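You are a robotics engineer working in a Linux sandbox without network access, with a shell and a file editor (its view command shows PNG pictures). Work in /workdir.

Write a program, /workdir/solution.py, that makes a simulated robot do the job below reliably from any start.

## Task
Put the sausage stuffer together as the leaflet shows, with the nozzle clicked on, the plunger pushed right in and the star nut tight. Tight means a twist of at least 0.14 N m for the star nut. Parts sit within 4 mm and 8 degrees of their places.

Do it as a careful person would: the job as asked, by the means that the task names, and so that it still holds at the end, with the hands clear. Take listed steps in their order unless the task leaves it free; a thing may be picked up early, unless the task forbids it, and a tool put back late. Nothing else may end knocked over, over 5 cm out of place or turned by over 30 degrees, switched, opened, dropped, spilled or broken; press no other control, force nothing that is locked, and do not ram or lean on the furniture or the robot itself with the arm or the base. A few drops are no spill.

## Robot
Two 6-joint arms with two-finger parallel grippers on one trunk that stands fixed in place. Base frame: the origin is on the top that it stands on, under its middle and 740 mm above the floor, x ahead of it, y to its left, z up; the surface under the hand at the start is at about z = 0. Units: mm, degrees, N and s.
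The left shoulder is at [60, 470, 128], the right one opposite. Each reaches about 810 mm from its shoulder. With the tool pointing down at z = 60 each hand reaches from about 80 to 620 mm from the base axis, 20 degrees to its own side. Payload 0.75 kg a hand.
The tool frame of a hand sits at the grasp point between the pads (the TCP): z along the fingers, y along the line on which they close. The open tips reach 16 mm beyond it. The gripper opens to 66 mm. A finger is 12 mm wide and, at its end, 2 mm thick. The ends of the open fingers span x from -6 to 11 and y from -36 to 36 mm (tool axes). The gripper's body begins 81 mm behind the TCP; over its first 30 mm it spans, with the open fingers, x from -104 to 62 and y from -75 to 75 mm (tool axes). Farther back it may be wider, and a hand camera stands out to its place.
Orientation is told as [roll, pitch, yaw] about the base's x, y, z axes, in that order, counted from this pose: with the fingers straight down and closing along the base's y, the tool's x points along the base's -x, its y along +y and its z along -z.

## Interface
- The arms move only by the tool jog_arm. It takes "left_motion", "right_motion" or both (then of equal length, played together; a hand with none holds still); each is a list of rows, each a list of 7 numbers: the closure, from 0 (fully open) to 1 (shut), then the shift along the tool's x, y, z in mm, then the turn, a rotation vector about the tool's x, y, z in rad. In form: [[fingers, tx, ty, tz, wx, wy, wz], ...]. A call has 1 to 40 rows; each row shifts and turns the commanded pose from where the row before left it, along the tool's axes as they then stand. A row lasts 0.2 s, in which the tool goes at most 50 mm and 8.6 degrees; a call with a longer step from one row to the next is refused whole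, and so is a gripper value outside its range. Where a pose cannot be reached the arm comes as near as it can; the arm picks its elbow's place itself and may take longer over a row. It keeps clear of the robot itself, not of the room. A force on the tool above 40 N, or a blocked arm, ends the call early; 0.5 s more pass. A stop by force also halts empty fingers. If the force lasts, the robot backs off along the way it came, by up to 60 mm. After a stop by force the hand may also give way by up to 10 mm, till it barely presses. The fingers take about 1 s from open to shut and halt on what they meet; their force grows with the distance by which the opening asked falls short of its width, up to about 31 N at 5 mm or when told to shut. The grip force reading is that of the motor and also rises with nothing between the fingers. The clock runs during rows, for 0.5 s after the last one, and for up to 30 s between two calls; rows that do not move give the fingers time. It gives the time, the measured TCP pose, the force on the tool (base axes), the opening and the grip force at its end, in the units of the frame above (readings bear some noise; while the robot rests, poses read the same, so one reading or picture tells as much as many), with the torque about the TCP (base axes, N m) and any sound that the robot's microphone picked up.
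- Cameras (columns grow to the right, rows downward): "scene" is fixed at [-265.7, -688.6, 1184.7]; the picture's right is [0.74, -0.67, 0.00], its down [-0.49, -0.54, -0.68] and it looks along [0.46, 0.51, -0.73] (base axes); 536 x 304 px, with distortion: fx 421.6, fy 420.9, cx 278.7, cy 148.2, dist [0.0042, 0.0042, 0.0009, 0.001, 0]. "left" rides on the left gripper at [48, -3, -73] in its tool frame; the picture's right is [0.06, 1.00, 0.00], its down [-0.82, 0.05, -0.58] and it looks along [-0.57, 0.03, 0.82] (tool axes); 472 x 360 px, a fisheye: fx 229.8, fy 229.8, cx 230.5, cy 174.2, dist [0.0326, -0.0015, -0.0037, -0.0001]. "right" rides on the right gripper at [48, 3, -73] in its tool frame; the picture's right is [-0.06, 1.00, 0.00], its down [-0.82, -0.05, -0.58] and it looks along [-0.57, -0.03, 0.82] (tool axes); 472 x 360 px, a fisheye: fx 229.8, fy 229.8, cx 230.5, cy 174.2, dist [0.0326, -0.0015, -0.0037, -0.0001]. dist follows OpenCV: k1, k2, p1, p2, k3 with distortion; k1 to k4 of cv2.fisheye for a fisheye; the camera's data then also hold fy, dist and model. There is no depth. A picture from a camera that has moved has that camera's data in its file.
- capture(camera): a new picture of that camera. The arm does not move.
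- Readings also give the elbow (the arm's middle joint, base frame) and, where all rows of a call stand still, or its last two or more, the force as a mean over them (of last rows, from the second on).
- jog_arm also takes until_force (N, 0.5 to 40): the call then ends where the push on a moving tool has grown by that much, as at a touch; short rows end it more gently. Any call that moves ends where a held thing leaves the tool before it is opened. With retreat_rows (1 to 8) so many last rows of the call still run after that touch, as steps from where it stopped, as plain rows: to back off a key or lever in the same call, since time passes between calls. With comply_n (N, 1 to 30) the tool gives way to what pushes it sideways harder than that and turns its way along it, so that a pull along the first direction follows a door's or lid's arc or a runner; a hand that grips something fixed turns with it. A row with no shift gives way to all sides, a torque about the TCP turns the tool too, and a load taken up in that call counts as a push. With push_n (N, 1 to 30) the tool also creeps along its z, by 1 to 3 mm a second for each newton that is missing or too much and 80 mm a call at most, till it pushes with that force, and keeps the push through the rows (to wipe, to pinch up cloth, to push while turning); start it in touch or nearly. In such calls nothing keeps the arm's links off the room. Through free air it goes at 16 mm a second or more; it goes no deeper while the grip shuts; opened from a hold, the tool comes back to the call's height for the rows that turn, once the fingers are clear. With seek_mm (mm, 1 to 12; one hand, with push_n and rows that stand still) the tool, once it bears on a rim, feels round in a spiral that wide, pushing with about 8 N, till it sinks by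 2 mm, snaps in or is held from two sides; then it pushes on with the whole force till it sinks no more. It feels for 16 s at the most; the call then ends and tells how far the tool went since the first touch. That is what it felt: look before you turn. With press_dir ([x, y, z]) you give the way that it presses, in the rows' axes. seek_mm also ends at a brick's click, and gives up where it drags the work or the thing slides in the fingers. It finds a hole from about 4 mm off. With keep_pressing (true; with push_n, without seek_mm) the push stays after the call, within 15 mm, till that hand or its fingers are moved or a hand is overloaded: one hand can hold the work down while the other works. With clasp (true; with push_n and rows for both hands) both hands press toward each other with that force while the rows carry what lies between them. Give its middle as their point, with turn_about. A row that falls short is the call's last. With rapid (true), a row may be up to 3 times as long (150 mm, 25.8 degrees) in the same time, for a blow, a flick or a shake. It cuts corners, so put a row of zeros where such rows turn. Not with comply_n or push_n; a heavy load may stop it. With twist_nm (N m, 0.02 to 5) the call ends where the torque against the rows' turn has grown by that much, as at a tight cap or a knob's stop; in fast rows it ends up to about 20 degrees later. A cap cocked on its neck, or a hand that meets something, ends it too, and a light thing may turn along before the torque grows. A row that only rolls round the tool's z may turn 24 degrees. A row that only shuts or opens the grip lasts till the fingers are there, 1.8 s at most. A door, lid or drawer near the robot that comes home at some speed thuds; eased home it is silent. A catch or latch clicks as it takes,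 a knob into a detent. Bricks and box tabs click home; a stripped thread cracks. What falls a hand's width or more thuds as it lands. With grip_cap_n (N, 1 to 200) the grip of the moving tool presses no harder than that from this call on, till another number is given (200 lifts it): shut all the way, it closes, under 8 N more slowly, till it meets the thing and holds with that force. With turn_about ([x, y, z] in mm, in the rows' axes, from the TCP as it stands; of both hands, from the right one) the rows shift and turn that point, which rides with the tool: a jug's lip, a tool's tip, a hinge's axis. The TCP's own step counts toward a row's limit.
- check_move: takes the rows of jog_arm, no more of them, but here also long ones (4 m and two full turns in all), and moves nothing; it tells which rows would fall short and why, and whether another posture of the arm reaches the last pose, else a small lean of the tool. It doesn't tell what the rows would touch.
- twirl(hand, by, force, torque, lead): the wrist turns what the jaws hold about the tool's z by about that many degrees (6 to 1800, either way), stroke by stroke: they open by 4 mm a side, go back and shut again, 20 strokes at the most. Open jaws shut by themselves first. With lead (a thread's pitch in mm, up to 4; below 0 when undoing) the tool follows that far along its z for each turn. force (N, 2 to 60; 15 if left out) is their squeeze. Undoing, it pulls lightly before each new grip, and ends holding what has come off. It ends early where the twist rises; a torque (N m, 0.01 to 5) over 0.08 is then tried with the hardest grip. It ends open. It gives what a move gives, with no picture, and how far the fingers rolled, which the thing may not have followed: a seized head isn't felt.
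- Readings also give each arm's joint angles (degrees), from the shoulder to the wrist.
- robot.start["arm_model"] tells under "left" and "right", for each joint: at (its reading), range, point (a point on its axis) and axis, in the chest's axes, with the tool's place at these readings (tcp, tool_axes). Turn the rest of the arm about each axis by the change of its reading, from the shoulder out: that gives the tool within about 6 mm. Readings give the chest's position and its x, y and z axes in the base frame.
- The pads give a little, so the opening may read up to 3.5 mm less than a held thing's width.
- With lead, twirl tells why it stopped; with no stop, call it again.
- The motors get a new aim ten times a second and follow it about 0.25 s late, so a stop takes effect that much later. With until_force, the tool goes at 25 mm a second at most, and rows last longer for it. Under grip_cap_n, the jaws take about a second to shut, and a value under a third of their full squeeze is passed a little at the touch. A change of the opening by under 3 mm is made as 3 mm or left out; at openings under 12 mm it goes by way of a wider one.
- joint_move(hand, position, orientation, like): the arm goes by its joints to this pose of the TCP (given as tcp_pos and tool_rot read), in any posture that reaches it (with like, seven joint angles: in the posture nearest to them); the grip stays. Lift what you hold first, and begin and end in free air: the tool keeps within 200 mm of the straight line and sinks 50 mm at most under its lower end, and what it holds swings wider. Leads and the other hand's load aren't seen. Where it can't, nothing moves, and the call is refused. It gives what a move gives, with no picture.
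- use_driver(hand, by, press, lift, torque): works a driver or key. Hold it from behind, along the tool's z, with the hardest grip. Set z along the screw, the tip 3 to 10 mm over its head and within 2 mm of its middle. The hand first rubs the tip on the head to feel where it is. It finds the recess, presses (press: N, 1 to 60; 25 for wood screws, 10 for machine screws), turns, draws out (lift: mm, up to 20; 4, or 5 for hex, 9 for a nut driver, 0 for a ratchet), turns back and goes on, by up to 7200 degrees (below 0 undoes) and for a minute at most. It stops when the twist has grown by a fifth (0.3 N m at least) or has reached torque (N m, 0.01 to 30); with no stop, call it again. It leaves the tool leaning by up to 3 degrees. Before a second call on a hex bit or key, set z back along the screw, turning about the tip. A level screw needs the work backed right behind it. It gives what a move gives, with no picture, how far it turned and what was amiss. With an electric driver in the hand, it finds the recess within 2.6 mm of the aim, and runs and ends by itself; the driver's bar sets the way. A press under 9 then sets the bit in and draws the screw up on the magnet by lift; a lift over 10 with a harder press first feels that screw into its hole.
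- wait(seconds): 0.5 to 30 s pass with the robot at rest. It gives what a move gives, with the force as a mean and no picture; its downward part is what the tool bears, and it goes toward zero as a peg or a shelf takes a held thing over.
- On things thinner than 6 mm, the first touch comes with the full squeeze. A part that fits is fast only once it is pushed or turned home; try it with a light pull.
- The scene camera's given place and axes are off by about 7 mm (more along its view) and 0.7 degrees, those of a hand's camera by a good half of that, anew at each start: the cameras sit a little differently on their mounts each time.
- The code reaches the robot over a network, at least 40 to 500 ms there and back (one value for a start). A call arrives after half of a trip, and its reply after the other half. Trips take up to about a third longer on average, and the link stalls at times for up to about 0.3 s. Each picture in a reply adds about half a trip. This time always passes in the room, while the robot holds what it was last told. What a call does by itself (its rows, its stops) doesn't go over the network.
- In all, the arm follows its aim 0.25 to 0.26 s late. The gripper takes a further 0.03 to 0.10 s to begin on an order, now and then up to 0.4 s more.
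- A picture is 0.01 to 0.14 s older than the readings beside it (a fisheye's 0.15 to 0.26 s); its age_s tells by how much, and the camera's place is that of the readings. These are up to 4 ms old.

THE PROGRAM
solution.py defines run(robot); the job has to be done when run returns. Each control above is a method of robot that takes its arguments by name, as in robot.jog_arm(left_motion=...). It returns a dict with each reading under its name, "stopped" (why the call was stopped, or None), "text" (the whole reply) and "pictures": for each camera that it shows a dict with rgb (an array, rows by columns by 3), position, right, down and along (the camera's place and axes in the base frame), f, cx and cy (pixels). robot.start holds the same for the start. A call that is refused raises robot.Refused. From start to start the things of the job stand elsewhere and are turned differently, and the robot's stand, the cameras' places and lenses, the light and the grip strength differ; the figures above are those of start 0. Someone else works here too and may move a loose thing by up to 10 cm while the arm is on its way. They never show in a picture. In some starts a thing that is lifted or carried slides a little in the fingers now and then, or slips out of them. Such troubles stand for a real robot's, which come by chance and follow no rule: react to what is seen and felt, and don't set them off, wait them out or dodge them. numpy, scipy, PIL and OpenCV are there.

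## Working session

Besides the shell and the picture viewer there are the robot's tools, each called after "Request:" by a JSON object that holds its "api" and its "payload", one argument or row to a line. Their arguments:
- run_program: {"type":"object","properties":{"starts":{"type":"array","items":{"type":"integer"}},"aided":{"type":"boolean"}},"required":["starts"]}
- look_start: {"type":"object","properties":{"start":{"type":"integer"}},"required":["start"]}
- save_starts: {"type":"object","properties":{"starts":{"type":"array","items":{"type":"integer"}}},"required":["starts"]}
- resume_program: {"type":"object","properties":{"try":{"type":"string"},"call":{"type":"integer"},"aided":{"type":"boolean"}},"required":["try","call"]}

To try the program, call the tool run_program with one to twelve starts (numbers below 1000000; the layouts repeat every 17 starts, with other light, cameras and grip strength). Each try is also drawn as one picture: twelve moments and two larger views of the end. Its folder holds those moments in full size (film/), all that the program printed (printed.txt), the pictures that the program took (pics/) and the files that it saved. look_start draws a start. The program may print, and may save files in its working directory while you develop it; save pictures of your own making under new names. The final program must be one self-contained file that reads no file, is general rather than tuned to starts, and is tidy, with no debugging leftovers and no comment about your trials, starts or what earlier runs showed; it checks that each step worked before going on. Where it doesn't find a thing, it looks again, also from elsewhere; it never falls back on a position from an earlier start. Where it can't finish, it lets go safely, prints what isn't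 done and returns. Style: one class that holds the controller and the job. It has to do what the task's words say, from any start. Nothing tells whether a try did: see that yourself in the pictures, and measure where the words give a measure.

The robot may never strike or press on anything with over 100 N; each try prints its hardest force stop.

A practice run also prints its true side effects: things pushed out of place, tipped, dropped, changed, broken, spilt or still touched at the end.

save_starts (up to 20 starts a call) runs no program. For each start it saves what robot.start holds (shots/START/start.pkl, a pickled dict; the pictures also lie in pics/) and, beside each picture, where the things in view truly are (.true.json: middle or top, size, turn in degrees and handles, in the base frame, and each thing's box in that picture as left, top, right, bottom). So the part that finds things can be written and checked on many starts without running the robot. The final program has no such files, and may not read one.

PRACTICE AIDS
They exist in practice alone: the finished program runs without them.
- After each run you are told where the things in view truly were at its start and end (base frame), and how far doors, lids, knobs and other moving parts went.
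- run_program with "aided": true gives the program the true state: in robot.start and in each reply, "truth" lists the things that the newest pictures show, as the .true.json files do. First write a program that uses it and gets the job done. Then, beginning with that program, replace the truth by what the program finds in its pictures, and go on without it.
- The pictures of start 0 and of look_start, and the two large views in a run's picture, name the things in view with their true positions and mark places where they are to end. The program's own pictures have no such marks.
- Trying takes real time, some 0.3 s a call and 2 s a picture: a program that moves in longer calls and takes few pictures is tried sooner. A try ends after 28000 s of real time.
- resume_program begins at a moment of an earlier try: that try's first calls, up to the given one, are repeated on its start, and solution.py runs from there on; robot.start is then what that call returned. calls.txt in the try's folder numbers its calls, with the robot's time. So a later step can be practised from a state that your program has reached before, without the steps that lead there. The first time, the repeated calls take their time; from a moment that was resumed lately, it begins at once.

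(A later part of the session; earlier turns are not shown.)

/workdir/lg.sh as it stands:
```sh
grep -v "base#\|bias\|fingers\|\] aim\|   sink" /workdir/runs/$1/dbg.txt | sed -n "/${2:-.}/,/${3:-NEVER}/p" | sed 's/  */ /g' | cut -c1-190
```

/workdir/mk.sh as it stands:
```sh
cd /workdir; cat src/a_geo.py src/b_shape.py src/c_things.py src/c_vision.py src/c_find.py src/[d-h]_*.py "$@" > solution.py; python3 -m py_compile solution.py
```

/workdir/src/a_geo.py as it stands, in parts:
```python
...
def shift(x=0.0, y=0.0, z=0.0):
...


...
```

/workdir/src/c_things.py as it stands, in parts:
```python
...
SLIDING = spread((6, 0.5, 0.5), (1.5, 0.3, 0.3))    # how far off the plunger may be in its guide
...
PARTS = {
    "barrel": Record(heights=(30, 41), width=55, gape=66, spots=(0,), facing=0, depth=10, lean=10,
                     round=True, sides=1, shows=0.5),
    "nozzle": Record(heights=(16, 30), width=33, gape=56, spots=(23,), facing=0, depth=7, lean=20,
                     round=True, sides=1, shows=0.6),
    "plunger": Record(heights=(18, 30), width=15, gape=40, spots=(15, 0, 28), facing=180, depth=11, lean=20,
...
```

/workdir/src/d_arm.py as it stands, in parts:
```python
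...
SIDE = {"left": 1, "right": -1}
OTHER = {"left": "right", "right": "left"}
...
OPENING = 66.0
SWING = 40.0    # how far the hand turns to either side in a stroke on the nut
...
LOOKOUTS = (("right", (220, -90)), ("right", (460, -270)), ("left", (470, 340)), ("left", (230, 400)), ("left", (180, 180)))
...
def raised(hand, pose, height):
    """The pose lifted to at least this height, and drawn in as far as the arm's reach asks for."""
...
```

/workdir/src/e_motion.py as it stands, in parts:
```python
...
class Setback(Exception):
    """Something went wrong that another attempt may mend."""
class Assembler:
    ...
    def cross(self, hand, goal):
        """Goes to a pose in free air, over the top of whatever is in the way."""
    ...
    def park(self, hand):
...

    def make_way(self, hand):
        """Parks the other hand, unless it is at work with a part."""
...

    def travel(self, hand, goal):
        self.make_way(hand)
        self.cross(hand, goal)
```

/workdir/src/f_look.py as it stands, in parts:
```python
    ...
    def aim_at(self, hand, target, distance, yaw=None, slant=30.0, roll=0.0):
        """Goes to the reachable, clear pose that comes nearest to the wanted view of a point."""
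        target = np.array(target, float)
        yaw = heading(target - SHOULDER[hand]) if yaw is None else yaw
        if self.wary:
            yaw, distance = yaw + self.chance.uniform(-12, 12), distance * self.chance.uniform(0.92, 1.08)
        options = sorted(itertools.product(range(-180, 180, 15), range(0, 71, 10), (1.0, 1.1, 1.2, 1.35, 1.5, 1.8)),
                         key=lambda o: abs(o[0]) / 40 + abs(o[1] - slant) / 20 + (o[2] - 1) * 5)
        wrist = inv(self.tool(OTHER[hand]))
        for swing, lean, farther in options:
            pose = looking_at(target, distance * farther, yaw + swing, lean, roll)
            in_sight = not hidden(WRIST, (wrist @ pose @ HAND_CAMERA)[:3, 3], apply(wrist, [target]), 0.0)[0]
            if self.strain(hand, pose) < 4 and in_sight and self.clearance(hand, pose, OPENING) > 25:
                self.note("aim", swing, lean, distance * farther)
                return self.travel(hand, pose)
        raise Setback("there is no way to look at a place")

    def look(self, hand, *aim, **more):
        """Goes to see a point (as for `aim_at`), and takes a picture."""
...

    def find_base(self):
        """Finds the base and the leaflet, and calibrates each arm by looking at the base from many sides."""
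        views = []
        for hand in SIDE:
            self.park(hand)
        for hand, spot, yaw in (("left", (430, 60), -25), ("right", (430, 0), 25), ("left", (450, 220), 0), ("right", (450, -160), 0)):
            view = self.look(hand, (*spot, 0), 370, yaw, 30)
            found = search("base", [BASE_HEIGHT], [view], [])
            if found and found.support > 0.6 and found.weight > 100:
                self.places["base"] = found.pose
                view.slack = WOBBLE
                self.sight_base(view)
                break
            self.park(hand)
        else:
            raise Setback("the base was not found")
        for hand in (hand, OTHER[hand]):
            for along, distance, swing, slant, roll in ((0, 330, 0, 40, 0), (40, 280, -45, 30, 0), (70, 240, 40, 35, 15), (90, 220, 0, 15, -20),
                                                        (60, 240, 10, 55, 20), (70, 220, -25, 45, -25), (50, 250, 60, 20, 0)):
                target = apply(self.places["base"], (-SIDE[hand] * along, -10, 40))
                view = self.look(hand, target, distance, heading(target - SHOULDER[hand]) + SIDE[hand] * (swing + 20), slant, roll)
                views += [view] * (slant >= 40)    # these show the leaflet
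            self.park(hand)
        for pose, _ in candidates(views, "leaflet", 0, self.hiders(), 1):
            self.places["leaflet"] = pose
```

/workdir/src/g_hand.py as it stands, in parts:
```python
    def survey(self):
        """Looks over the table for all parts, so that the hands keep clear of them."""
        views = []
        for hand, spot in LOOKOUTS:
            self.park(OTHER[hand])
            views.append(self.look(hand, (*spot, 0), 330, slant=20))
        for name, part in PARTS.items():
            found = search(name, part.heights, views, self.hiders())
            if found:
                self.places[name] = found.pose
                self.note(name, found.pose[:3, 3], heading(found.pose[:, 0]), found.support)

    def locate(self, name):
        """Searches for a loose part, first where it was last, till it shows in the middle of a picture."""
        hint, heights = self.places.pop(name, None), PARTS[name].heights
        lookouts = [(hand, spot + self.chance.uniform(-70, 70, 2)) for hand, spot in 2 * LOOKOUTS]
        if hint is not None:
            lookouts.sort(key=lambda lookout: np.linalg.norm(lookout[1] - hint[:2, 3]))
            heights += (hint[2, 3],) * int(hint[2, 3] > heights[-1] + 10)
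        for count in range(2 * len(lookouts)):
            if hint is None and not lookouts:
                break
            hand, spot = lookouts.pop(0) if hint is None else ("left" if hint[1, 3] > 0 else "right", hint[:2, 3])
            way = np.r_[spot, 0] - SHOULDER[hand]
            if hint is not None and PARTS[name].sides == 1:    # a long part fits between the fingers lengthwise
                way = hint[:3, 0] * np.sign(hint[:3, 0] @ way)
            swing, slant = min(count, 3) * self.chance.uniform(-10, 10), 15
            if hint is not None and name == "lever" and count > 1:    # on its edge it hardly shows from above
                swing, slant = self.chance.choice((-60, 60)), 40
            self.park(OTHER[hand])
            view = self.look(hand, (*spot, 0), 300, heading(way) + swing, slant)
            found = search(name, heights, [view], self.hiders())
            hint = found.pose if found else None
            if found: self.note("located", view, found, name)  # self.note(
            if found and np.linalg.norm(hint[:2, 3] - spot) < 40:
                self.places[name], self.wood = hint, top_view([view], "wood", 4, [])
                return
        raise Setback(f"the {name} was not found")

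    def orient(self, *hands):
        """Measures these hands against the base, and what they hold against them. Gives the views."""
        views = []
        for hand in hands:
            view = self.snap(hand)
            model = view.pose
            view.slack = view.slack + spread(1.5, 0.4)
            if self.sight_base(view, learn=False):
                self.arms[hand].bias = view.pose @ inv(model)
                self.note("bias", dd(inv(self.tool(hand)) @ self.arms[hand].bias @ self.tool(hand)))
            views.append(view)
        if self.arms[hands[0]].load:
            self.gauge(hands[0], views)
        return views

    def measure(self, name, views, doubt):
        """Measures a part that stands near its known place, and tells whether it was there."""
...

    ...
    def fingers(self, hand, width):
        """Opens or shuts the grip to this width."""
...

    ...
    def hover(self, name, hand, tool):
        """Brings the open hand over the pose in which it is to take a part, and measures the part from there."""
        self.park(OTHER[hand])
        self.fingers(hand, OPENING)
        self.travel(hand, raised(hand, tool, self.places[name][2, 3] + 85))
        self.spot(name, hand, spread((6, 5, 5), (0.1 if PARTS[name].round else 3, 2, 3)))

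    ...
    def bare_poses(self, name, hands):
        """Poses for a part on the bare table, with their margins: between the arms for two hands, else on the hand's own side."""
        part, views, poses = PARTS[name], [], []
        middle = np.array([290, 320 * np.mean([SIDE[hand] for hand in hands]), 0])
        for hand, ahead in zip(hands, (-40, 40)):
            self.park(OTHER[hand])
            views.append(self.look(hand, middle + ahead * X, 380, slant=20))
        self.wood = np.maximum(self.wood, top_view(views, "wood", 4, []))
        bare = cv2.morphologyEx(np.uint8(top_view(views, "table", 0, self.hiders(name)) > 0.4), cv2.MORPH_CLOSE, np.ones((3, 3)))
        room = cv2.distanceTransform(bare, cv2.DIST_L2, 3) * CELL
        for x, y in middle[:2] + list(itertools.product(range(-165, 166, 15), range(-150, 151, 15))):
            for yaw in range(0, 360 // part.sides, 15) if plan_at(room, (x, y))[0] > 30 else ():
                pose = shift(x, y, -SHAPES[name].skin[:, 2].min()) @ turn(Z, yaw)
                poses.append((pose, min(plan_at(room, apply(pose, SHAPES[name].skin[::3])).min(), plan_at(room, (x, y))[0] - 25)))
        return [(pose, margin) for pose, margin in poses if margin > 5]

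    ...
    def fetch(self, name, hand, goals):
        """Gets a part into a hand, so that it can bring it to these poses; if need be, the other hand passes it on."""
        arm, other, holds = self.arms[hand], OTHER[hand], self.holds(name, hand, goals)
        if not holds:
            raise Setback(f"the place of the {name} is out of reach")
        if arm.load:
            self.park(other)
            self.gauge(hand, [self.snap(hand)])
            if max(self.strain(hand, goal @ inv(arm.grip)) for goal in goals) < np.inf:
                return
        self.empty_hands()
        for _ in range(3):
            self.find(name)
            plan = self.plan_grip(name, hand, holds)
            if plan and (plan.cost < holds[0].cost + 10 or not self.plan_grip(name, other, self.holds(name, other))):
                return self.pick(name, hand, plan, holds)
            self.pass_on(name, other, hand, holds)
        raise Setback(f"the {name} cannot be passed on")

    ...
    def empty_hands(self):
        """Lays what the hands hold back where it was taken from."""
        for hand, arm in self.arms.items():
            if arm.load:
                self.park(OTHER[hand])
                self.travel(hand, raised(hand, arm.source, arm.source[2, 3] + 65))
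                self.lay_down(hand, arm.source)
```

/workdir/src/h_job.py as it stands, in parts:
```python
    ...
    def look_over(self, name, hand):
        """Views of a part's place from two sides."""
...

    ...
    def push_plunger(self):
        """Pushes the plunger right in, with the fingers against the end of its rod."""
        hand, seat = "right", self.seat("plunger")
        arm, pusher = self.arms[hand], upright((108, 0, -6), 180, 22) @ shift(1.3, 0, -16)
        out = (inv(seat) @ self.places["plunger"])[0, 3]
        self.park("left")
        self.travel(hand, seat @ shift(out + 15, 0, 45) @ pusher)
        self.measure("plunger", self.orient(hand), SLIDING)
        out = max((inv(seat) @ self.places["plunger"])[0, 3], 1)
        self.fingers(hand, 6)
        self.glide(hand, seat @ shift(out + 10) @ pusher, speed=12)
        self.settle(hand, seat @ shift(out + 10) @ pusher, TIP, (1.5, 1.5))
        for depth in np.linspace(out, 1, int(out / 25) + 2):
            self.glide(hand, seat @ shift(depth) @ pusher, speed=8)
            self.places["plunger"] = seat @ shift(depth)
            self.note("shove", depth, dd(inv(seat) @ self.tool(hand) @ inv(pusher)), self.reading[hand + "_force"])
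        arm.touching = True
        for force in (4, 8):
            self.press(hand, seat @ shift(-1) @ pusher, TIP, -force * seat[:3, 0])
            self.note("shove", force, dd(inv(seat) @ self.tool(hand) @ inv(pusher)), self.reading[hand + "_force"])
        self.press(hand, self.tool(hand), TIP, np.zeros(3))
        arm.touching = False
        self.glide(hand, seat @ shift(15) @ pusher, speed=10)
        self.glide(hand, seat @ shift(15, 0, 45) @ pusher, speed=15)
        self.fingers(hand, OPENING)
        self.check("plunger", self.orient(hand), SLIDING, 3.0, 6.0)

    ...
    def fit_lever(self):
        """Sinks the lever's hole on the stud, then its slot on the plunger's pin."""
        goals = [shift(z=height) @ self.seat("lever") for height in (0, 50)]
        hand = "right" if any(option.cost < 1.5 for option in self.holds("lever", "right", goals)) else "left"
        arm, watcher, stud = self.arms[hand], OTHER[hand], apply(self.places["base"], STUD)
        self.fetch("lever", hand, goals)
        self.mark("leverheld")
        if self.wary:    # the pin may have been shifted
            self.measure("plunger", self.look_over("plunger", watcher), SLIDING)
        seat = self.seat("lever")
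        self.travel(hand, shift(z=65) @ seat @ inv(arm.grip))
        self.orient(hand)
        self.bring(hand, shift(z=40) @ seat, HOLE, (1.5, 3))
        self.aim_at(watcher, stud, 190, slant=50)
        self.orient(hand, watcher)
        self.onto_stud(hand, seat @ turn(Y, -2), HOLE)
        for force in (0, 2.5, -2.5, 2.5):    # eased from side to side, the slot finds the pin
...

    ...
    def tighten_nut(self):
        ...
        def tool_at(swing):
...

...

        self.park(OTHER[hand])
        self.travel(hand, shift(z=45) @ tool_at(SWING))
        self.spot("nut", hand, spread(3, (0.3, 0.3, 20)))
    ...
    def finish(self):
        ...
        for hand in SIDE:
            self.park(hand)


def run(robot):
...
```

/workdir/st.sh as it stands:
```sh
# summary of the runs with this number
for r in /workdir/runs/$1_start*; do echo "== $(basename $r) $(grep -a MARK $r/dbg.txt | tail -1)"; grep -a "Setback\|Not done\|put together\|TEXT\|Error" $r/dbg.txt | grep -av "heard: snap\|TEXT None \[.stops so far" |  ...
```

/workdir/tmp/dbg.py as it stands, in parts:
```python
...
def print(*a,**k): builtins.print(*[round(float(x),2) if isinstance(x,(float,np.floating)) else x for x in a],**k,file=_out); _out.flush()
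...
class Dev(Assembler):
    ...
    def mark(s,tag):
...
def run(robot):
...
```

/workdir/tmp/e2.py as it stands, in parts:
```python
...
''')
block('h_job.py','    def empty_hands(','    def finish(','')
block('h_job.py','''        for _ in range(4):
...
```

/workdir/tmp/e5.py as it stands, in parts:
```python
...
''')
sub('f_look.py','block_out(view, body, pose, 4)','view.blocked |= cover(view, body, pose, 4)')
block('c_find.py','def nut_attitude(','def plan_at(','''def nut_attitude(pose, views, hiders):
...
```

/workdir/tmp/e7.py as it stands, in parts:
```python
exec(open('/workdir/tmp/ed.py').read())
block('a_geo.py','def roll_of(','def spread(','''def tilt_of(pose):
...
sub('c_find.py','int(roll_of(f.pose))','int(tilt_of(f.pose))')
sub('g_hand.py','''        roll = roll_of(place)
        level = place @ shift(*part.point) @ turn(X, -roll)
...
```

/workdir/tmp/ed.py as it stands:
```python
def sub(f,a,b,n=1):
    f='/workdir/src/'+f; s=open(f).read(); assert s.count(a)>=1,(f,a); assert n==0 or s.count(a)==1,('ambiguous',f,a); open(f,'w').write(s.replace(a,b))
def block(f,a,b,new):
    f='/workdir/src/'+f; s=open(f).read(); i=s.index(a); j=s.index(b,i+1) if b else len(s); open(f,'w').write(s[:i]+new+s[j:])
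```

```bash
cd /workdir && python3 - <<'E'
exec(open('tmp/ed.py').read())
sub('f_look.py','''        target = np.array(target, float)
        yaw =''','''        self.make_way(hand)
        target = np.array(target, float)
        yaw =''')
sub('f_look.py','''                return self.travel(hand, pose)''','''                return self.cross(hand, pose)''')
sub('f_look.py','''        views = []
        for hand in SIDE:
            self.park(hand)
        for hand, spot''','''        views = []
        for hand in SIDE:
            self.park(hand)
        for hand, spot''')
sub('f_look.py','''                break
            self.park(hand)
''','''                break
''')
sub('f_look.py','''    # these show the leaflet
            self.park(hand)
''','''    # these show the leaflet
''')
sub('g_hand.py','''        views = []
        for hand, spot in LOOKOUTS:
            self.park(OTHER[hand])
            views.append(self.look(hand, (*spot, 0), 330, slant=20))
''','''        views = [self.look(hand, (*spot, 0), 330, slant=20) for hand, spot in LOOKOUTS]
''')
sub('g_hand.py','''            self.park(OTHER[hand])
            view = self.look(hand, (*spot, 0), 300''','''            view = self.look(hand, (*spot, 0), 300''')
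sub('g_hand.py','''        self.park(OTHER[hand])
        self.fingers(hand, OPENING)
''','''        self.fingers(hand, OPENING)
''')
sub('g_hand.py','''        part, views, poses = PARTS[name], [], []
        middle = np.array([290, 320 * np.mean([SIDE[hand] for hand in hands]), 0])
        for hand, ahead in zip(hands, (-40, 40)):
            self.park(OTHER[hand])
            views.append(self.look(hand, middle + ahead * X, 380, slant=20))
''','''        part, poses = PARTS[name], []
        middle = np.array([290, 320 * np.mean([SIDE[hand] for hand in hands]), 0])
        views = [self.look(hand, middle + ahead * X, 380, slant=20) for hand, ahead in zip(hands, (-40, 40))]
''')
sub('g_hand.py','''            self.park(other)
            self.gauge''','''            self.gauge''')
sub('g_hand.py','''                self.park(OTHER[hand])
                self.travel(hand, raised(hand, arm.source''','''                self.travel(hand, raised(hand, arm.source''')
sub('h_job.py','''        self.park("left")
''','')
sub('h_job.py','''        self.park(OTHER[hand])
        self.travel(hand, shift(z=45) @ tool_at(SWING))''','''        self.travel(hand, shift(z=45) @ tool_at(SWING))''')
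sub('h_job.py','''        self.fetch("lever", hand, goals)
        self.mark("leverheld")
        if self.wary:    # the pin may have been shifted
            self.measure("plunger", self.look_over("plunger", watcher), SLIDING)
''','''        if self.wary:    # the pin may have been shifted
            self.measure("plunger", self.look_over("plunger", watcher), SLIDING)
        self.fetch("lever", hand, goals)
        self.mark("leverheld")
''')
E
grep -n "park(" src/*.py; cat tmp/xe.py; cat tmp/xd.py
```

```text
src/e_motion.py:173:    def park(self, hand):
src/e_motion.py:181:            self.park(OTHER[hand])
src/f_look.py:118:            self.park(hand)
src/h_job.py:21:        self.park(OTHER[hand])
src/h_job.py:366:            self.park(hand)
def script(a):
    """whole job; the lever is pulled outward before it is let go, and each first check fails"""
    rel,sits,seen=a.release,a.sits,set()
    def release(hand,width=None):
        arm=a.arms[hand]
        if arm.load=='lever' and width==34 and 'pull' not in seen:
            seen.add('pull'); print('Setback INJECT pull')
            S=shift(*apply(a.places['base'],STUD))
            a.glide(hand,S@turn(Z,5)@inv(S)@a.tool(hand),speed=5)
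        rel(hand,width)
    def s2(name,*k):
        r=sits(name,*k)
        if name not in seen: seen.add(name); print('Setback INJECT doubt',name,r); return False
        return r
    type(a).release=lambda s,*k: release(*k); type(a).sits=lambda s,*k: s2(*k)
    a.run()
def script(a):
    """lever attitudes: as it lies, then after drops on the rest"""
    def truth(name):
        r=a.robot.capture(camera='scene')
        t=[t for t in r['truth'] if 'lever' in t['name']]
        print('Setback TRUTH',[(t['centre'],t['yaw'],t['tilt']) for t in t if t['name'].endswith(name)]); return t
    if 'leaflet' not in a.places:
        a.find_base(); a.survey(); a.mark('survey')
    name='lever'; hand='right'
    for k in range(3):
        first=[True]
        def step():
            a.empty_hands(); truth(name); a.find(name); ts=truth(name)
            holds=a.holds(name,hand); plan=a.plan_grip(name,hand,holds)
            if not plan: raise Setback('no grip')
            if not first: return
            a.pick(name,hand,plan,holds); truth(name)
            first.pop(); print('Setback INJECT drop',name)
            rest=[t for t in ts if 'rest' in t['name']]
            arm=a.arms[hand]; now=a.tool(hand)@arm.grip
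            if rest:
                R=shift(*rest[0]['centre'][:2],0)@turn(Z,rest[0]['yaw'])
                if R[:3,0]@now[:3,0]<0: R=R@turn(Z,180)
                side=(1,-1,1)[k]
                goal=R@shift(0,side*(30+2*k),32)@turn(X,-side*35)@inv(arm.grip)
                if a.strain(hand,goal)<np.inf: a.travel(hand,shift(z=40)@goal); a.glide(hand,goal,speed=12)
                else: print('Setback unreachable')
            a.fingers(hand,50); a.withdraw(hand); a.fingers(hand,0)
            raise Setback('dropped')
        ok=a.attempt(step,name); print('Setback RESULT',name,ok); a.mark('d%d'%k)
        if not ok: break
    a.attempt(a.finish,'finish')
```

```bash
cd /workdir && cat > tmp/xf.py <<'E'
def script(a):
    """whole job; each step with a part fails once while the watcher stands by, or when the part hangs over its seat"""
    orient,seen,count=a.orient,set(),{}
    pick=int(a.robot.start['left_tcp_pos'][0]*10)%3
    def o2(*hands):
        views=orient(*hands)
        name=a.arms[hands[0]].load
        import inspect
        callers=[f.function for f in inspect.stack()]
        if name and not {'pass_on','roll_back'}&set(callers):
            count[name]=count.get(name,0)+1
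            if count[name]==1+(pick+len(name))%2:
                print('Setback INJECT',name,hands); raise Setback('injected')
        return views
    type(a).orient=lambda s,*k: o2(*k)
    a.run()
E
sh mk.sh tmp/dbg.py tmp/xf.py
```

```text
(no output)
```

Request:
{"api": "run_program", "payload": {
  "starts": [62,63,49,52,55,60],
  "aided": true
}}

```text
start 62: the program ran to its end; ended at 2039 s after 1460 calls; force stops 0; side effects: none; picture: runs/052_start62/film.png
truly, at the start (base frame, mm): stuffer barrel middle [257.0, 228.0, 42.0], turned -30.0 degrees; plunger middle [191.0, -33.0, 33.0], turned -88.0 degrees; stuffer lever middle [496.0, -252.0, 9.0], turned 28.0 degrees; sausage nozzle middle [468.0, 366.0, 30.0], turned -85.0 degrees; star nut middle [496.0, 244.0, 11.0], turned -123.0 degrees; plunger rest middle [191.0, -25.0, 14.0], turned -88.0 degrees; barrel rest middle [255.0, 231.0, 15.0], turned -120.0 degrees; nozzle rest middle [470.0, 361.0, 13.0], turned -65.0 degrees; leaflet middle [655.0, 57.0, 133.0], turned -90.0 degrees; lever rest middle [587.0, -239.0, 8.0], turned 147.0 degrees
truly, at the end (base frame, mm): stuffer barrel middle [420.0, 119.0, 68.0], turned -1.0 degrees; plunger middle [420.0, 58.0, 68.0], turned -90.0 degrees; stuffer lever middle [400.0, -20.0, 78.0], turned 144.0 degrees; sausage nozzle middle [420.0, 225.0, 68.0], turned 180.0 degrees; star nut middle [490.0, -85.0, 93.0], turned 31.0 degrees; nozzle rest middle [470.0, 361.0, 13.0], turned -65.0 degrees; barrel rest middle [255.0, 231.0, 15.0], turned -120.0 degrees; lever rest middle [587.0, -239.0, 8.0], turned 147.0 degrees

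start 63: the program ran to its end; ended at 1530 s after 934 calls; force stops 0; side effects: none; picture: runs/052_start63/film.png
truly, at the start (base frame, mm): stuffer barrel middle [249.0, 262.0, 42.0], turned 19.0 degrees; plunger middle [230.0, 51.0, 33.0], turned -72.0 degrees; stuffer lever middle [469.0, -169.0, 6.0], turned -135.0 degrees; sausage nozzle middle [404.0, 423.0, 30.0], turned -115.0 degrees; star nut middle [472.0, 357.0, 11.0], turned 23.0 degrees; nozzle rest middle [403.0, 418.0, 13.0], turned -95.0 degrees; barrel rest middle [245.0, 263.0, 15.0], turned -71.0 degrees; leaflet middle [644.0, 251.0, 133.0], turned -81.0 degrees; plunger rest middle [228.0, 58.0, 14.0], turned -72.0 degrees
truly, at the end (base frame, mm): stuffer barrel middle [419.0, 219.0, 68.0], turned -1.0 degrees; plunger middle [420.0, 158.0, 68.0], turned -90.0 degrees; stuffer lever middle [401.0, 79.0, 78.0], turned 144.0 degrees; sausage nozzle middle [419.0, 325.0, 68.0], turned -4.0 degrees; star nut middle [490.0, 15.0, 93.0], turned -157.0 degrees; nozzle rest middle [403.0, 418.0, 13.0], turned -95.0 degrees; barrel rest middle [245.0, 263.0, 15.0], turned -71.0 degrees; leaflet middle [644.0, 251.0, 133.0], turned -81.0 degrees; lever rest middle [426.0, -114.0, 8.0], turned -152.0 degrees

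start 49: the program ran to its end; ended at 1359 s after 893 calls; force stops 0; side effects: none; picture: runs/052_start49/film.png
truly, at the start (base frame, mm): stuffer barrel middle [192.0, 80.0, 42.0], turned -22.0 degrees; plunger middle [120.0, -192.0, 33.0], turned -66.0 degrees; stuffer lever middle [467.0, -201.0, 6.0], turned 87.0 degrees; sausage nozzle middle [136.0, 237.0, 30.0], turned -80.0 degrees; star nut middle [440.0, 162.0, 11.0], turned 42.0 degrees; barrel rest middle [189.0, 83.0, 15.0], turned -112.0 degrees; nozzle rest middle [138.0, 232.0, 13.0], turned -60.0 degrees; plunger rest middle [116.0, -185.0, 14.0], turned -66.0 degrees; lever rest middle [380.0, -390.0, 8.0], turned 180.0 degrees; leaflet middle [601.0, 15.0, 133.0], turned -90.0 degrees
truly, at the end (base frame, mm): stuffer barrel middle [321.0, 19.0, 68.0], turned -1.0 degrees; plunger middle [320.0, -42.0, 68.0], turned -90.0 degrees; stuffer lever middle [299.0, -121.0, 78.0], turned 144.0 degrees; sausage nozzle middle [321.0, 125.0, 68.0], turned -1.0 degrees; star nut middle [390.0, -185.0, 93.0], turned -149.0 degrees; lever rest middle [380.0, -390.0, 8.0], turned 180.0 degrees; nozzle rest middle [138.0, 232.0, 13.0], turned -60.0 degrees; meat basin middle [580.0, 480.0, 36.0], turned -90.0 degrees; plunger rest middle [115.0, -186.0, 14.0], turned -67.0 degrees

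start 52: the program ran to its end; ended at 1526 s after 912 calls; force stops 0; side effects: none; picture: runs/052_start52/film.png
truly, at the start (base frame, mm): stuffer barrel middle [238.0, 155.0, 42.0], turned 30.0 degrees; plunger middle [207.0, -64.0, 33.0], turned -109.0 degrees; stuffer lever middle [388.0, -239.0, 8.0], turned -69.0 degrees; sausage nozzle middle [289.0, 354.0, 30.0], turned -108.0 degrees; star nut middle [447.0, 273.0, 11.0], turned 78.0 degrees; nozzle rest middle [289.0, 348.0, 13.0], turned -88.0 degrees; plunger rest middle [210.0, -57.0, 14.0], turned -109.0 degrees; barrel rest middle [234.0, 155.0, 15.0], turned -60.0 degrees; lever rest middle [411.0, -235.0, 8.0], turned -169.0 degrees; leaflet middle [693.0, -14.0, 133.0], turned -89.0 degrees
truly, at the end (base frame, mm): stuffer barrel middle [420.0, 119.0, 68.0], turned -1.0 degrees; plunger middle [420.0, 58.0, 68.0], turned -90.0 degrees; stuffer lever middle [401.0, -19.0, 78.0], turned 143.0 degrees; sausage nozzle middle [420.0, 225.0, 68.0], turned -179.0 degrees; star nut middle [490.0, -85.0, 93.0], turned 90.0 degrees; nozzle rest middle [289.0, 348.0, 13.0], turned -87.0 degrees; lever rest middle [411.0, -235.0, 8.0], turned -169.0 degrees; barrel rest middle [234.0, 155.0, 15.0], turned -59.0 degrees

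start 55: the program ran to its end; ended at 1876 s after 981 calls; force stops 0; side effects: none; picture: runs/052_start55/film.png
truly, at the start (base frame, mm): stuffer barrel middle [100.0, 159.0, 42.0], turned 22.0 degrees; plunger middle [123.0, -172.0, 33.0], turned -117.0 degrees; stuffer lever middle [394.0, -205.0, 6.0], turned -175.0 degrees; sausage nozzle middle [195.0, 370.0, 30.0], turned -108.0 degrees; star nut middle [376.0, 300.0, 11.0], turned 18.0 degrees; leaflet middle [608.0, 157.0, 133.0], turned -90.0 degrees; nozzle rest middle [195.0, 364.0, 13.0], turned -88.0 degrees; meat basin middle [580.0, 580.0, 36.0], turned -90.0 degrees; lever rest middle [380.0, -290.0, 8.0], turned 180.0 degrees; barrel rest middle [96.0, 159.0, 15.0], turned -68.0 degrees
truly, at the end (base frame, mm): stuffer barrel middle [320.0, 119.0, 68.0], turned -179.0 degrees; plunger middle [320.0, 59.0, 68.0], turned -90.0 degrees; stuffer lever middle [302.0, -18.0, 78.0], turned 143.0 degrees; sausage nozzle middle [320.0, 225.0, 68.0], turned -179.0 degrees; star nut middle [390.0, -85.0, 93.0], turned -21.0 degrees; nozzle rest middle [194.0, 363.0, 13.0], turned -93.0 degrees; lever rest middle [380.0, -290.0, 8.0], turned 180.0 degrees; meat basin middle [580.0, 580.0, 36.0], turned -90.0 degrees; plunger rest middle [127.0, -165.0, 14.0], turned -117.0 degrees; barrel rest middle [96.0, 160.0, 15.0], turned -68.0 degrees; leaflet middle [608.0, 157.0, 133.0], turned -90.0 degrees

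start 60: the program ran to its end; ended at 1556 s after 1045 calls; force stops 0; side effects: none; picture: runs/052_start60/film.png
truly, at the start (base frame, mm): stuffer barrel middle [285.0, 239.0, 42.0], turned 5.0 degrees; plunger middle [244.0, -76.0, 33.0], turned -96.0 degrees; stuffer lever middle [491.0, -247.0, 18.0], turned 20.0 degrees; sausage nozzle middle [459.0, 365.0, 30.0], turned -113.0 degrees; star nut middle [473.0, 284.0, 11.0], turned -106.0 degrees; plunger rest middle [244.0, -68.0, 14.0], turned -96.0 degrees; barrel rest middle [281.0, 241.0, 15.0], turned -85.0 degrees; nozzle rest middle [459.0, 360.0, 13.0], turned -93.0 degrees; lever rest middle [467.0, -280.0, 8.0], turned -169.0 degrees; leaflet middle [682.0, 111.0, 133.0], turned -86.0 degrees
truly, at the end (base frame, mm): stuffer barrel middle [420.0, 119.0, 68.0], turned -1.0 degrees; plunger middle [420.0, 58.0, 68.0], turned -90.0 degrees; stuffer lever middle [401.0, -18.0, 78.0], turned 142.0 degrees; sausage nozzle middle [420.0, 225.0, 68.0], turned -150.0 degrees; star nut middle [490.0, -85.0, 93.0], turned 30.0 degrees; nozzle rest middle [459.0, 360.0, 13.0], turned -93.0 degrees; barrel rest middle [282.0, 241.0, 15.0], turned -85.0 degrees; lever rest middle [467.0, -280.0, 8.0], turned -169.0 degrees
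```

```bash
cd /workdir; sh st.sh 052 130; grep -h "route" runs/052_start*/dbg.txt | sed 's/.*route //' | awk '{print}' | grep -v "(20, [0-9]*)\]" | sort | uniq -c | sort -rn | head -20
```

```text
== 052_start49 MARK check_lever2 call 892 t=1354
Setback INJECT barrel ('left',)
Setback while seating the barrel: injected
Setback INJECT nozzle ('left',)
Setback while clicking the nozzle on: injected
Setback INJECT plunger ('right', 'left')
Setback while putting the plunger in: injected
Setback INJECT lever ('right', 'left')
Setback while putting the lever on: injected
Setback INJECT nut ('right', 'left')
Setback while starting the nut: injected
The stuffer is put together.
== 052_start52 MARK check_lever2 call 911 t=1520
Setback INJECT barrel ('left',)
Setback while seating the barrel: injected
Setback INJECT nozzle ('left',)
Setback while clicking the nozzle on: injected
Setback INJECT plunger ('right',)
Setback while putting the plunger in: injected
Setback INJECT lever ('left',)
Setback while putting the lever on: injected
Setback INJECT nut ('right',)
Setback while starting the nut: injected
The stuffer is put together.
== 052_start55 MARK check_lever2 call 980 t=1869
Setback INJECT barrel ('left',)
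Setback while seating the barrel: injected
Setback while moving the nut aside: the nut has moved
Setback INJECT nozzle ('left',)
Setback while clicking the nozzle on: injected
Setback INJECT plunger ('right', 'left')
Setback while putting the plunger in: injected
Setback INJECT lever ('right', 'left')
Setback while putting the lever on: injected
Setback INJECT nut ('right', 'left')
Setback while starting the nut: injected
The stuffer is put together.
== 052_start60 MARK check_lever2 call 1044 t=1550
Setback INJECT barrel ('left',)
Setback while seating the barrel: injected
 [193] TEXT None ['left hand out of reach, approached as far as the arm can: row 8 (row 8: joint 5 at its end (1 is at the shoulde
Setback while moving the nut aside: the left arm falls short
Setback INJECT nozzle ('left',)
Setback while clicking the nozzle on: injected
Setback INJECT plunger ('right', 'left')
Setback while putting the plunger in: injected
Setback INJECT lever ('left', 'right')
Setback while putting the lever on: injected
Setback INJECT nut ('right', 'left')
Setback while starting the nut: injected
The stuffer is put together.
== 052_start62 MARK check_lever2 call 1459 t=2033
Setback INJECT barrel ('left',)
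Setback while seating the barrel: injected
Setback while moving the nut aside: the nut has moved
Setback INJECT nozzle ('left',)
Setback while clicking the nozzle on: injected
 [418] TEXT stopped in row 6 (right hand): the held thing left the tool; the commanded pose is now the measured one ['heard: thud'
Setback while putting the plunger in: stopped in row 6 (right hand): the held thing left the tool; the commanded pose is now the m
Setback INJECT plunger ('right', 'left')
Setback while putting the plunger in: injected
Setback INJECT lever ('left', 'right')
Setback while putting the lever on: injected
Setback INJECT nut ('right', 'left')
Setback while starting the nut: injected
The stuffer is put together.
== 052_start63 MARK check_lever2 call 933 t=1524
Setback INJECT barrel ('left',)
Setback while seating the barrel: injected
Setback INJECT nozzle ('left',)
Setback while clicking the nozzle on: injected
Setback INJECT plunger ('right', 'left')
Setback while putting the plunger in: injected
Setback INJECT lever ('left', 'right')
Setback while putting the lever on: injected
Setback INJECT nut ('left', 'right')
Setback while starting the nut: injected
The stuffer is put together.
      1 left [(15, 0), (15, 140), (15, 180), (14, 220), (15, 260), (16, 300)]
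      1 left [(-4, 0), (-4, 140), (-4, 180), (0, 220), (10, 260), (15, 300)]
```

```bash
cd /workdir && grep -h MARK runs/052_start62/dbg.txt | tr '\n' ';'; echo; grep -h MARK runs/052_start55/dbg.txt | tr '\n' ';'; echo; sh lg.sh 052_start55 "MARK survey" "MARK clear_nut" | grep -v route | cut -c1-170 | head -70
```

```text
MARK find_base call 50 t=90;MARK survey call 66 t=115;MARK fit_barrel call 148 t=213;MARK clear_nut call 314 t=505;MARK fit_nozzle call 383 t=591;MARK check_nozzle call 386 t=595;MARK plungerheld call 417 t=634;MARK plungerheld call 598 t=880;MARK plungerheld call 663 t=971;MARK fit_plunger call 726 t=1036;MARK push_plunger call 748 t=1068;MARK leverheld call 847 t=1218;MARK leverheld call 872 t=1258;MARK fit_lever call 996 t=1376;MARK check_lever call 1005 t=1395;MARK nutheld call 1039 t=1433;MARK nutheld call 1055 t=1457;MARK start_nut call 1230 t=1606;MARK tighten_nut call 1448 t=2009;MARK check_nozzle2 call 1452 t=2018;MARK check_lever2 call 1459 t=2033;
MARK find_base call 48 t=104;MARK survey call 64 t=135;MARK fit_barrel call 125 t=240;MARK clear_nut call 282 t=574;MARK fit_nozzle call 338 t=670;MARK check_nozzle call 341 t=675;MARK plungerheld call 364 t=714;MARK plungerheld call 381 t=744;MARK fit_plunger call 433 t=819;MARK push_plunger call 455 t=859;MARK leverheld call 490 t=921;MARK leverheld call 515 t=974;MARK fit_lever call 606 t=1097;MARK check_lever call 659 t=1198;MARK nutheld call 678 t=1234;MARK nutheld call 694 t=1262;MARK start_nut call 758 t=1350;MARK tighten_nut call 969 t=1841;MARK check_nozzle2 call 973 t=1851;MARK check_lever2 call 980 t=1869;
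MARK survey call 64 t=135
 located#20 s0.63 w111 l0.98 [101.9 161.2 42.9] ypr -67.8 -0.1 -0.1 barrel
152s [67] plan 1.64 [ 2.8 0. 7.2 0. 170. 0. ] [ 2.8 1.9 7. -1.9 168.6 -22.2]
 spot#21 s0.67 w165 l0.97 [102.5 160.4 41.6] ypr -67.8 0.2 -0.1 barrel
161s [71] replan 1.63 [ 2.8 0. 7.2 0. 170. 0. ] [ 2.8 1.9 7. -1.9 168.6 -22.2]
 spot#22 s0.73 w225 l0.91 [102.4 160.5 41.7] ypr -67.9 0.1 -0.1 barrel
 spot#23 s0.71 w236 l0.89 [102.5 160.4 41.5] ypr -67.9 0.0 -0.1 barrel
181s [83] shut 54.7 31.1 [-0.1 -0.7 0.1 0.1 -0.2 -0.1]
 gauge#24 s0.74 w236 l0.00 [101.9 161.8 99.3] ypr -68.2 -0.2 -15.1 barrel 54.7 [ 0.2 0.9 0.2 -0. -0.2 -0.1]
 gauge#25 s0.76 w241 l0.00 [323.3 116.5 142.9] ypr -89.7 0.2 -0.0 barrel 54.7 [-0.1 0.5 0.2 -0. 0. 0. ]
Setback INJECT barrel ('left',)
Setback while seating the barrel: injected
 gauge#26 s0.76 w239 l0.00 [324.9 115.9 157.3] ypr -90.0 -0.1 -0.4 barrel 54.7 [-0.2 -0.1 -0. 0. -0.1 -0. ]
 gauge#27 s0.76 w240 l0.00 [322.9 117. 146.7] ypr -89.5 0.4 0.5 barrel 54.7 [ 0.3 -0.3 0.1 -0. -0. -0. ]
210s [102] bring [-0. 0.8 0.7 0.1 -0.3 0.2] [-0. 0.8 0.7] [0.6, -0.8, 0.7]
212s [103] bring [ 0.5 0.6 -1.3 -0.1 0.1 0.3] [ 0.5 0.3 -1.2] [1.2, -0.9, 0.3]
 gauge#28 s0.77 w244 l0.00 [322.6 120.6 96.3] ypr -89.3 -0.4 0.2 barrel 54.7 [-0. -0.1 -0. -0. 0. 0. ]
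215s [106] down [-0.8 -0.7 25.1 -0.2 0.4 0. ] [5.0, -6.5, -3.6]
 gauge#29 s0.76 w221 l0.00 [321.9 122.9 85.7] ypr -89.7 -0.5 -0.9 barrel 54.7 [ 0.2 0.1 0.1 -0.1 -0.1 0. ]
220s [111] down [-0.3 -0.9 17.9 -0.9 0.5 -0.1] [-1.8, -1.0, -0.1]
222s [112] down [ 0.7 0.6 16.3 -0.4 0. -0. ] [4.3, -4.3, -2.0]
224s [113] down [ 1.3 0.9 5.7 -0.2 0.2 0.1] [0.1, -0.3, 0.1]
 gauge#30 s0.76 w210 l0.00 [323.7 122.2 68.2] ypr -89.6 -0.1 -0.4 barrel 54.7 [-0.2 -0.2 0. 0.1 -0.7 -0.1]
230s [119] down [ 0.3 0.9 0.3 -0.4 0.1 0.1] [-6.1, 6.5, 9.7]
 part#31 s0.72 w173 l0.00 [322.3 122.3 68.5] ypr -90.0 -0.1 -0.4 barrel [ 0.2 -0.5 0.7 -0.4 0.2 -0.4]
MARK fit_barrel call 125 t=240
 located#32 s0.88 w29 l0.96 [376.2 303.2 10.1] ypr -8.5 0.2 -0.0 nut
263s [135] relay 1.09 9 [ 170. 15. 11. 0. -0. -150.] [ 0.8 0. 12.7 0. 165. 0. ]
263s [135] plan 0.0 [ 0.8 0. 12.7 0. 165. 0. ] [ 0.8 0. 12.7 0. 165. 0. ]
 spot#35 s0.02 w1 l0.00 [384.4 304.2 17.8] ypr -17.7 -5.6 -1.6 nut
Setback while moving the nut aside: the nut has moved
 located#36 s0.67 w17 l0.98 [444.9 365.1 13.1] ypr -8.5 0.5 0.8 nut
 located#37 s0.86 w27 l0.97 [447.6 365.6 4.8] ypr -11.0 0.5 0.9 nut
 attitudes [(0, -11, 0.75, 8.3), (1, -10, 0.75, 8.3), (179, -13, 0.54, 5.2), (43, -130, 0.58, 4.8), (44, -5, 0.49, 4.6)]
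 attitude#38,39,40 s0.75 w130 l0.00 [446.9 366.2 9. ] ypr -11.9 0.7 0.7 nut 0.97
344s [168] relay 1.16 9 [ 185. 45. 11. 0. -0. -150.] [ 1.9 0. 12.2 0. 170. 0. ]
344s [168] plan 0.11 [ 1.9 0. 12.2 0. 170. 0. ] [ 1.9 0. 12.2 0. 170. 0. ]
 spot#43 s0.85 w53 l0.98 [446.8 365.6 8.3] ypr -12.1 0.9 0.3 nut
 spot#44 s0.81 w50 l1.00 [446.6 364.1 7.9] ypr -10.0 -0.4 -3.0 nut
372s [177] replan 0.11 [ 1.9 0. 12.2 0. 170. 0. ] [ -1. -1.6 12.2 151.1 87.3 -13.2]
 spot#45 s0.79 w64 l1.00 [446.6 364.1 8.3] ypr -11.1 -0.4 -1.2 nut
 spot#46 s0.74 w78 l1.00 [446.9 364.1 8.8] ypr -11.5 -0.4 -1.0 nut
393s [193] shut 30.9 31.3 [-0.3 -1.5 1.7 -0.6 0.6 -0. ]
 gauge#47 s0.79 w48 l0.00 [445.6 363.3 68.8] ypr -132.0 1.3 -0.7 nut 30.9 [-0. 1. -0.4 -0.9 0.3 -0.3]
 gauge#48 s0.76 w47 l0.00 [182.2 45.1 72.8] ypr -150.0 -0.2 0.4 nut 30.9 [-0.1 0.6 0.2 0.2 -0.1 -0. ]
413s [202] bring [-0.3 -0.1 -4. -0.4 0.1 -0.4] [-0.3 -0.1 -4. ] [0.1, -0.5, 2.7]
415s [203] bring [-0.8 -0.3 -2.3 -0.5 -0.1 -0. ] [-0.8 -0.3 -2.3] [0.0, -0.9, 2.0]
421s [209] laid [-0.9 -0.6 -1.6 -1.1 0. -0.2]
 located#49 s0.75 w25 l0.97 [185.6 46.4 10.2] ypr 29.9 -0.0 -0.1 nut
 attitudes [(0, -91, 0.8, 9.5), (0, -90, 0.8, 9.4), (19, -152, 0.66, 6.1), (19, -149, 0.64, 5.8), (37, -92, 0.57, 5.7)]
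 attitude#50,51,52 s0.80 w141 l0.00 [185.7 46. 10.8] ypr -91.1 0.5 0.0 nut 0.48
473s [232] relay 1.79 9 [ 305. -395. 11. 0. -0. 150.] [ -0.5 0. 12.9 0. 160. 0. ]
473s [232] plan 1.04 [ -0.5 0. 12.9 0. 160. 0. ] [ 0.5 -0. 12.9 -177.3 0. 31.3]
 spot#55 s0.83 w58 l1.00 [187.5 46.8 8.5] ypr -90.1 -0.7 0.4 nut
490s [237] replan 1.88 [ -0.5 0. 12.9 0. 160. 0. ] [ 0.5 -0. 12.9 -177.3 0. 31.3]
 spot#56 s0.77 w67 l1.00 [187.3 46.7 8.5] ypr -90.8 -0.7 0.3 nut
 spot#57 s0.67 w75 l0.99 [187.5 46.4 9. ] ypr -92.1 -0.2 0.4 nut
511s [253] shut 30.8 31.8 [-0.7 0.1 -0. 0.3 -0.4 0. ]
 gauge#58 s0.75 w53 l0.00 [188. 44.2 61.8] ypr 90.8 0.1 0.4 nut 30.8 [ 0.3 -0.8 0.2 0.9 -0.5 3.1]
 gauge#59 s0.76 w62 l0.00 [ 303.4 -394.4 75.6] ypr 148.9 0.5 -1.6 nut 30.8 [-0.7 -1.6 -0.2 -1.3 -0. -1.4]
532s [262] bring [ 1.6 1.6 -0.1 0.2 -0.4 0.1] [ 1.6 1.6 -0.1] [0.7, 0.4, 1.3]
534s [263] bring [ 1.9 0.6 -1.8 0.4 -0.2 0.1] [ 1.9 0.6 -1.8] [1.9, -0.1, 2.7]
538s [266] laid [ 4.1 0.8 -0.9 0.8 -1.1 0.2]
 located#60 s0.88 w32 l0.99 [ 300.2 -394.6 11. ] ypr 30.2 -0.9 0.9 nut
 attitudes [(1, 29, 0.76, 8.8), (3, 29, 0.74, 8.6), (39, -32, 0.55, 5.7), (43, -156, 0.53, 5.5), (44, -84, 0.54, 5.4)]
 attitude#61,62,63 s0.76 w136 l0.00 [ 300.8 -395.1 10.5] ypr 29.9 1.1 -0.5 nut 1.21
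MARK clear_nut call 282 t=574
```

```bash
cd /workdir && sed -n '/MARK fit_barrel/,/MARK clear_nut/p' runs/052_start60/dbg.txt | grep -v "base#\|bias" | sed 's/  */ /g' | cut -c1-330 | head -30
```

```text
MARK fit_barrel call 134 t=200
200s [134] aim 0 20 300.0
200s [134] route left [(20, 0)]
 located#32 s0.73 w27 l1.00 [478.8 287.3 10.2] ypr -9.1 0.1 0.0 nut
205s [137] aim 0 30 380.0
205s [137] route left [(20, 0)]
210s [140] route left [(20, 0)]
214s [141] aim 0 30 380.0
214s [141] route right [(20, 0)]
219s [144] relay 1.37 9 [170. 15. 11. -0. 0. 150.] [ 0.8 0. 12.7 0. 165. 0. ]
219s [144] plan 0.0 [ 0.8 0. 12.7 0. 165. 0. ] [ 0.4 0.6 12.7 -83.3 144.3 11. ]
228s [145] route right [(20, 0)]
232s [146] route left [(20, 0)]
 spot#35 s0.84 w56 l0.99 [477.8 287.6 8.4] ypr -13.2 0.1 0.6 nut
238s [150] route left [(20, 0)]
 spot#36 s0.85 w54 l1.00 [478.9 287.2 7.9] ypr -16.4 1.5 -1.6 nut
246s [153] replan 0.13 [ 0.8 0. 12.7 0. 165. 0. ] [ 0.4 -0.6 12.7 83.3 144.3 -11. ]
 spot#37 s0.79 w68 l1.00 [478.7 287.2 7.5] ypr -15.8 1.1 -1.4 nut
 spot#38 s0.71 w78 l1.00 [478.7 287.1 8.3] ypr -16.3 1.2 -0.6 nut
265s [174] shut 31.0 32.8 [ 0. 0.7 -1. -0.2 0.1 0.1]
 gauge#39 s0.80 w55 l0.00 [479.6 287.3 66. ] ypr -75.1 0.5 0.4 nut 31.0 [ 0.5 0.6 0.1 -0.2 0.6 1.5]
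268s [177] route left [(-15, 0), (8, 140), (20, 180)]
 gauge#40 s0.84 w58 l0.00 [169. 13.1 77.6] ypr 149.7 0.1 -0.6 nut 31.0 [-0.7 0.2 -0.5 -0.5 -0.3 0. ]
281s [183] bring [ 0.4 -0.1 -0.9 -0.1 -0.3 -0.2] [ 0.4 -0.1 -0.9] [0.9, -0.9, 2.3]
283s [184] bring [-0.3 0.3 -2.1 -0.1 -0. -0.1] [-0.3 0.3 -2.1] [-0.1, -0.8, 1.6]
284s [185] sink [-0.3 0.4 -3. ] 0.21 [0.8, 1.7, 1.2]
285s [186] sink [-0. -0.2 -4.9] 0.44 [-0.1, 1.0, 2.0]
285s [187] sink [-0.1 -0.1 -4.9] 0.69 [-2.0, 3.7, 5.6]
286s [188] sink [-0.2 -0.2 -5. ] 0.91 [-1.4, 3.1, 7.4]
286s [188] laid [-0.3 0.6 -0.2 -0.1 -0.2 -0.1]
```

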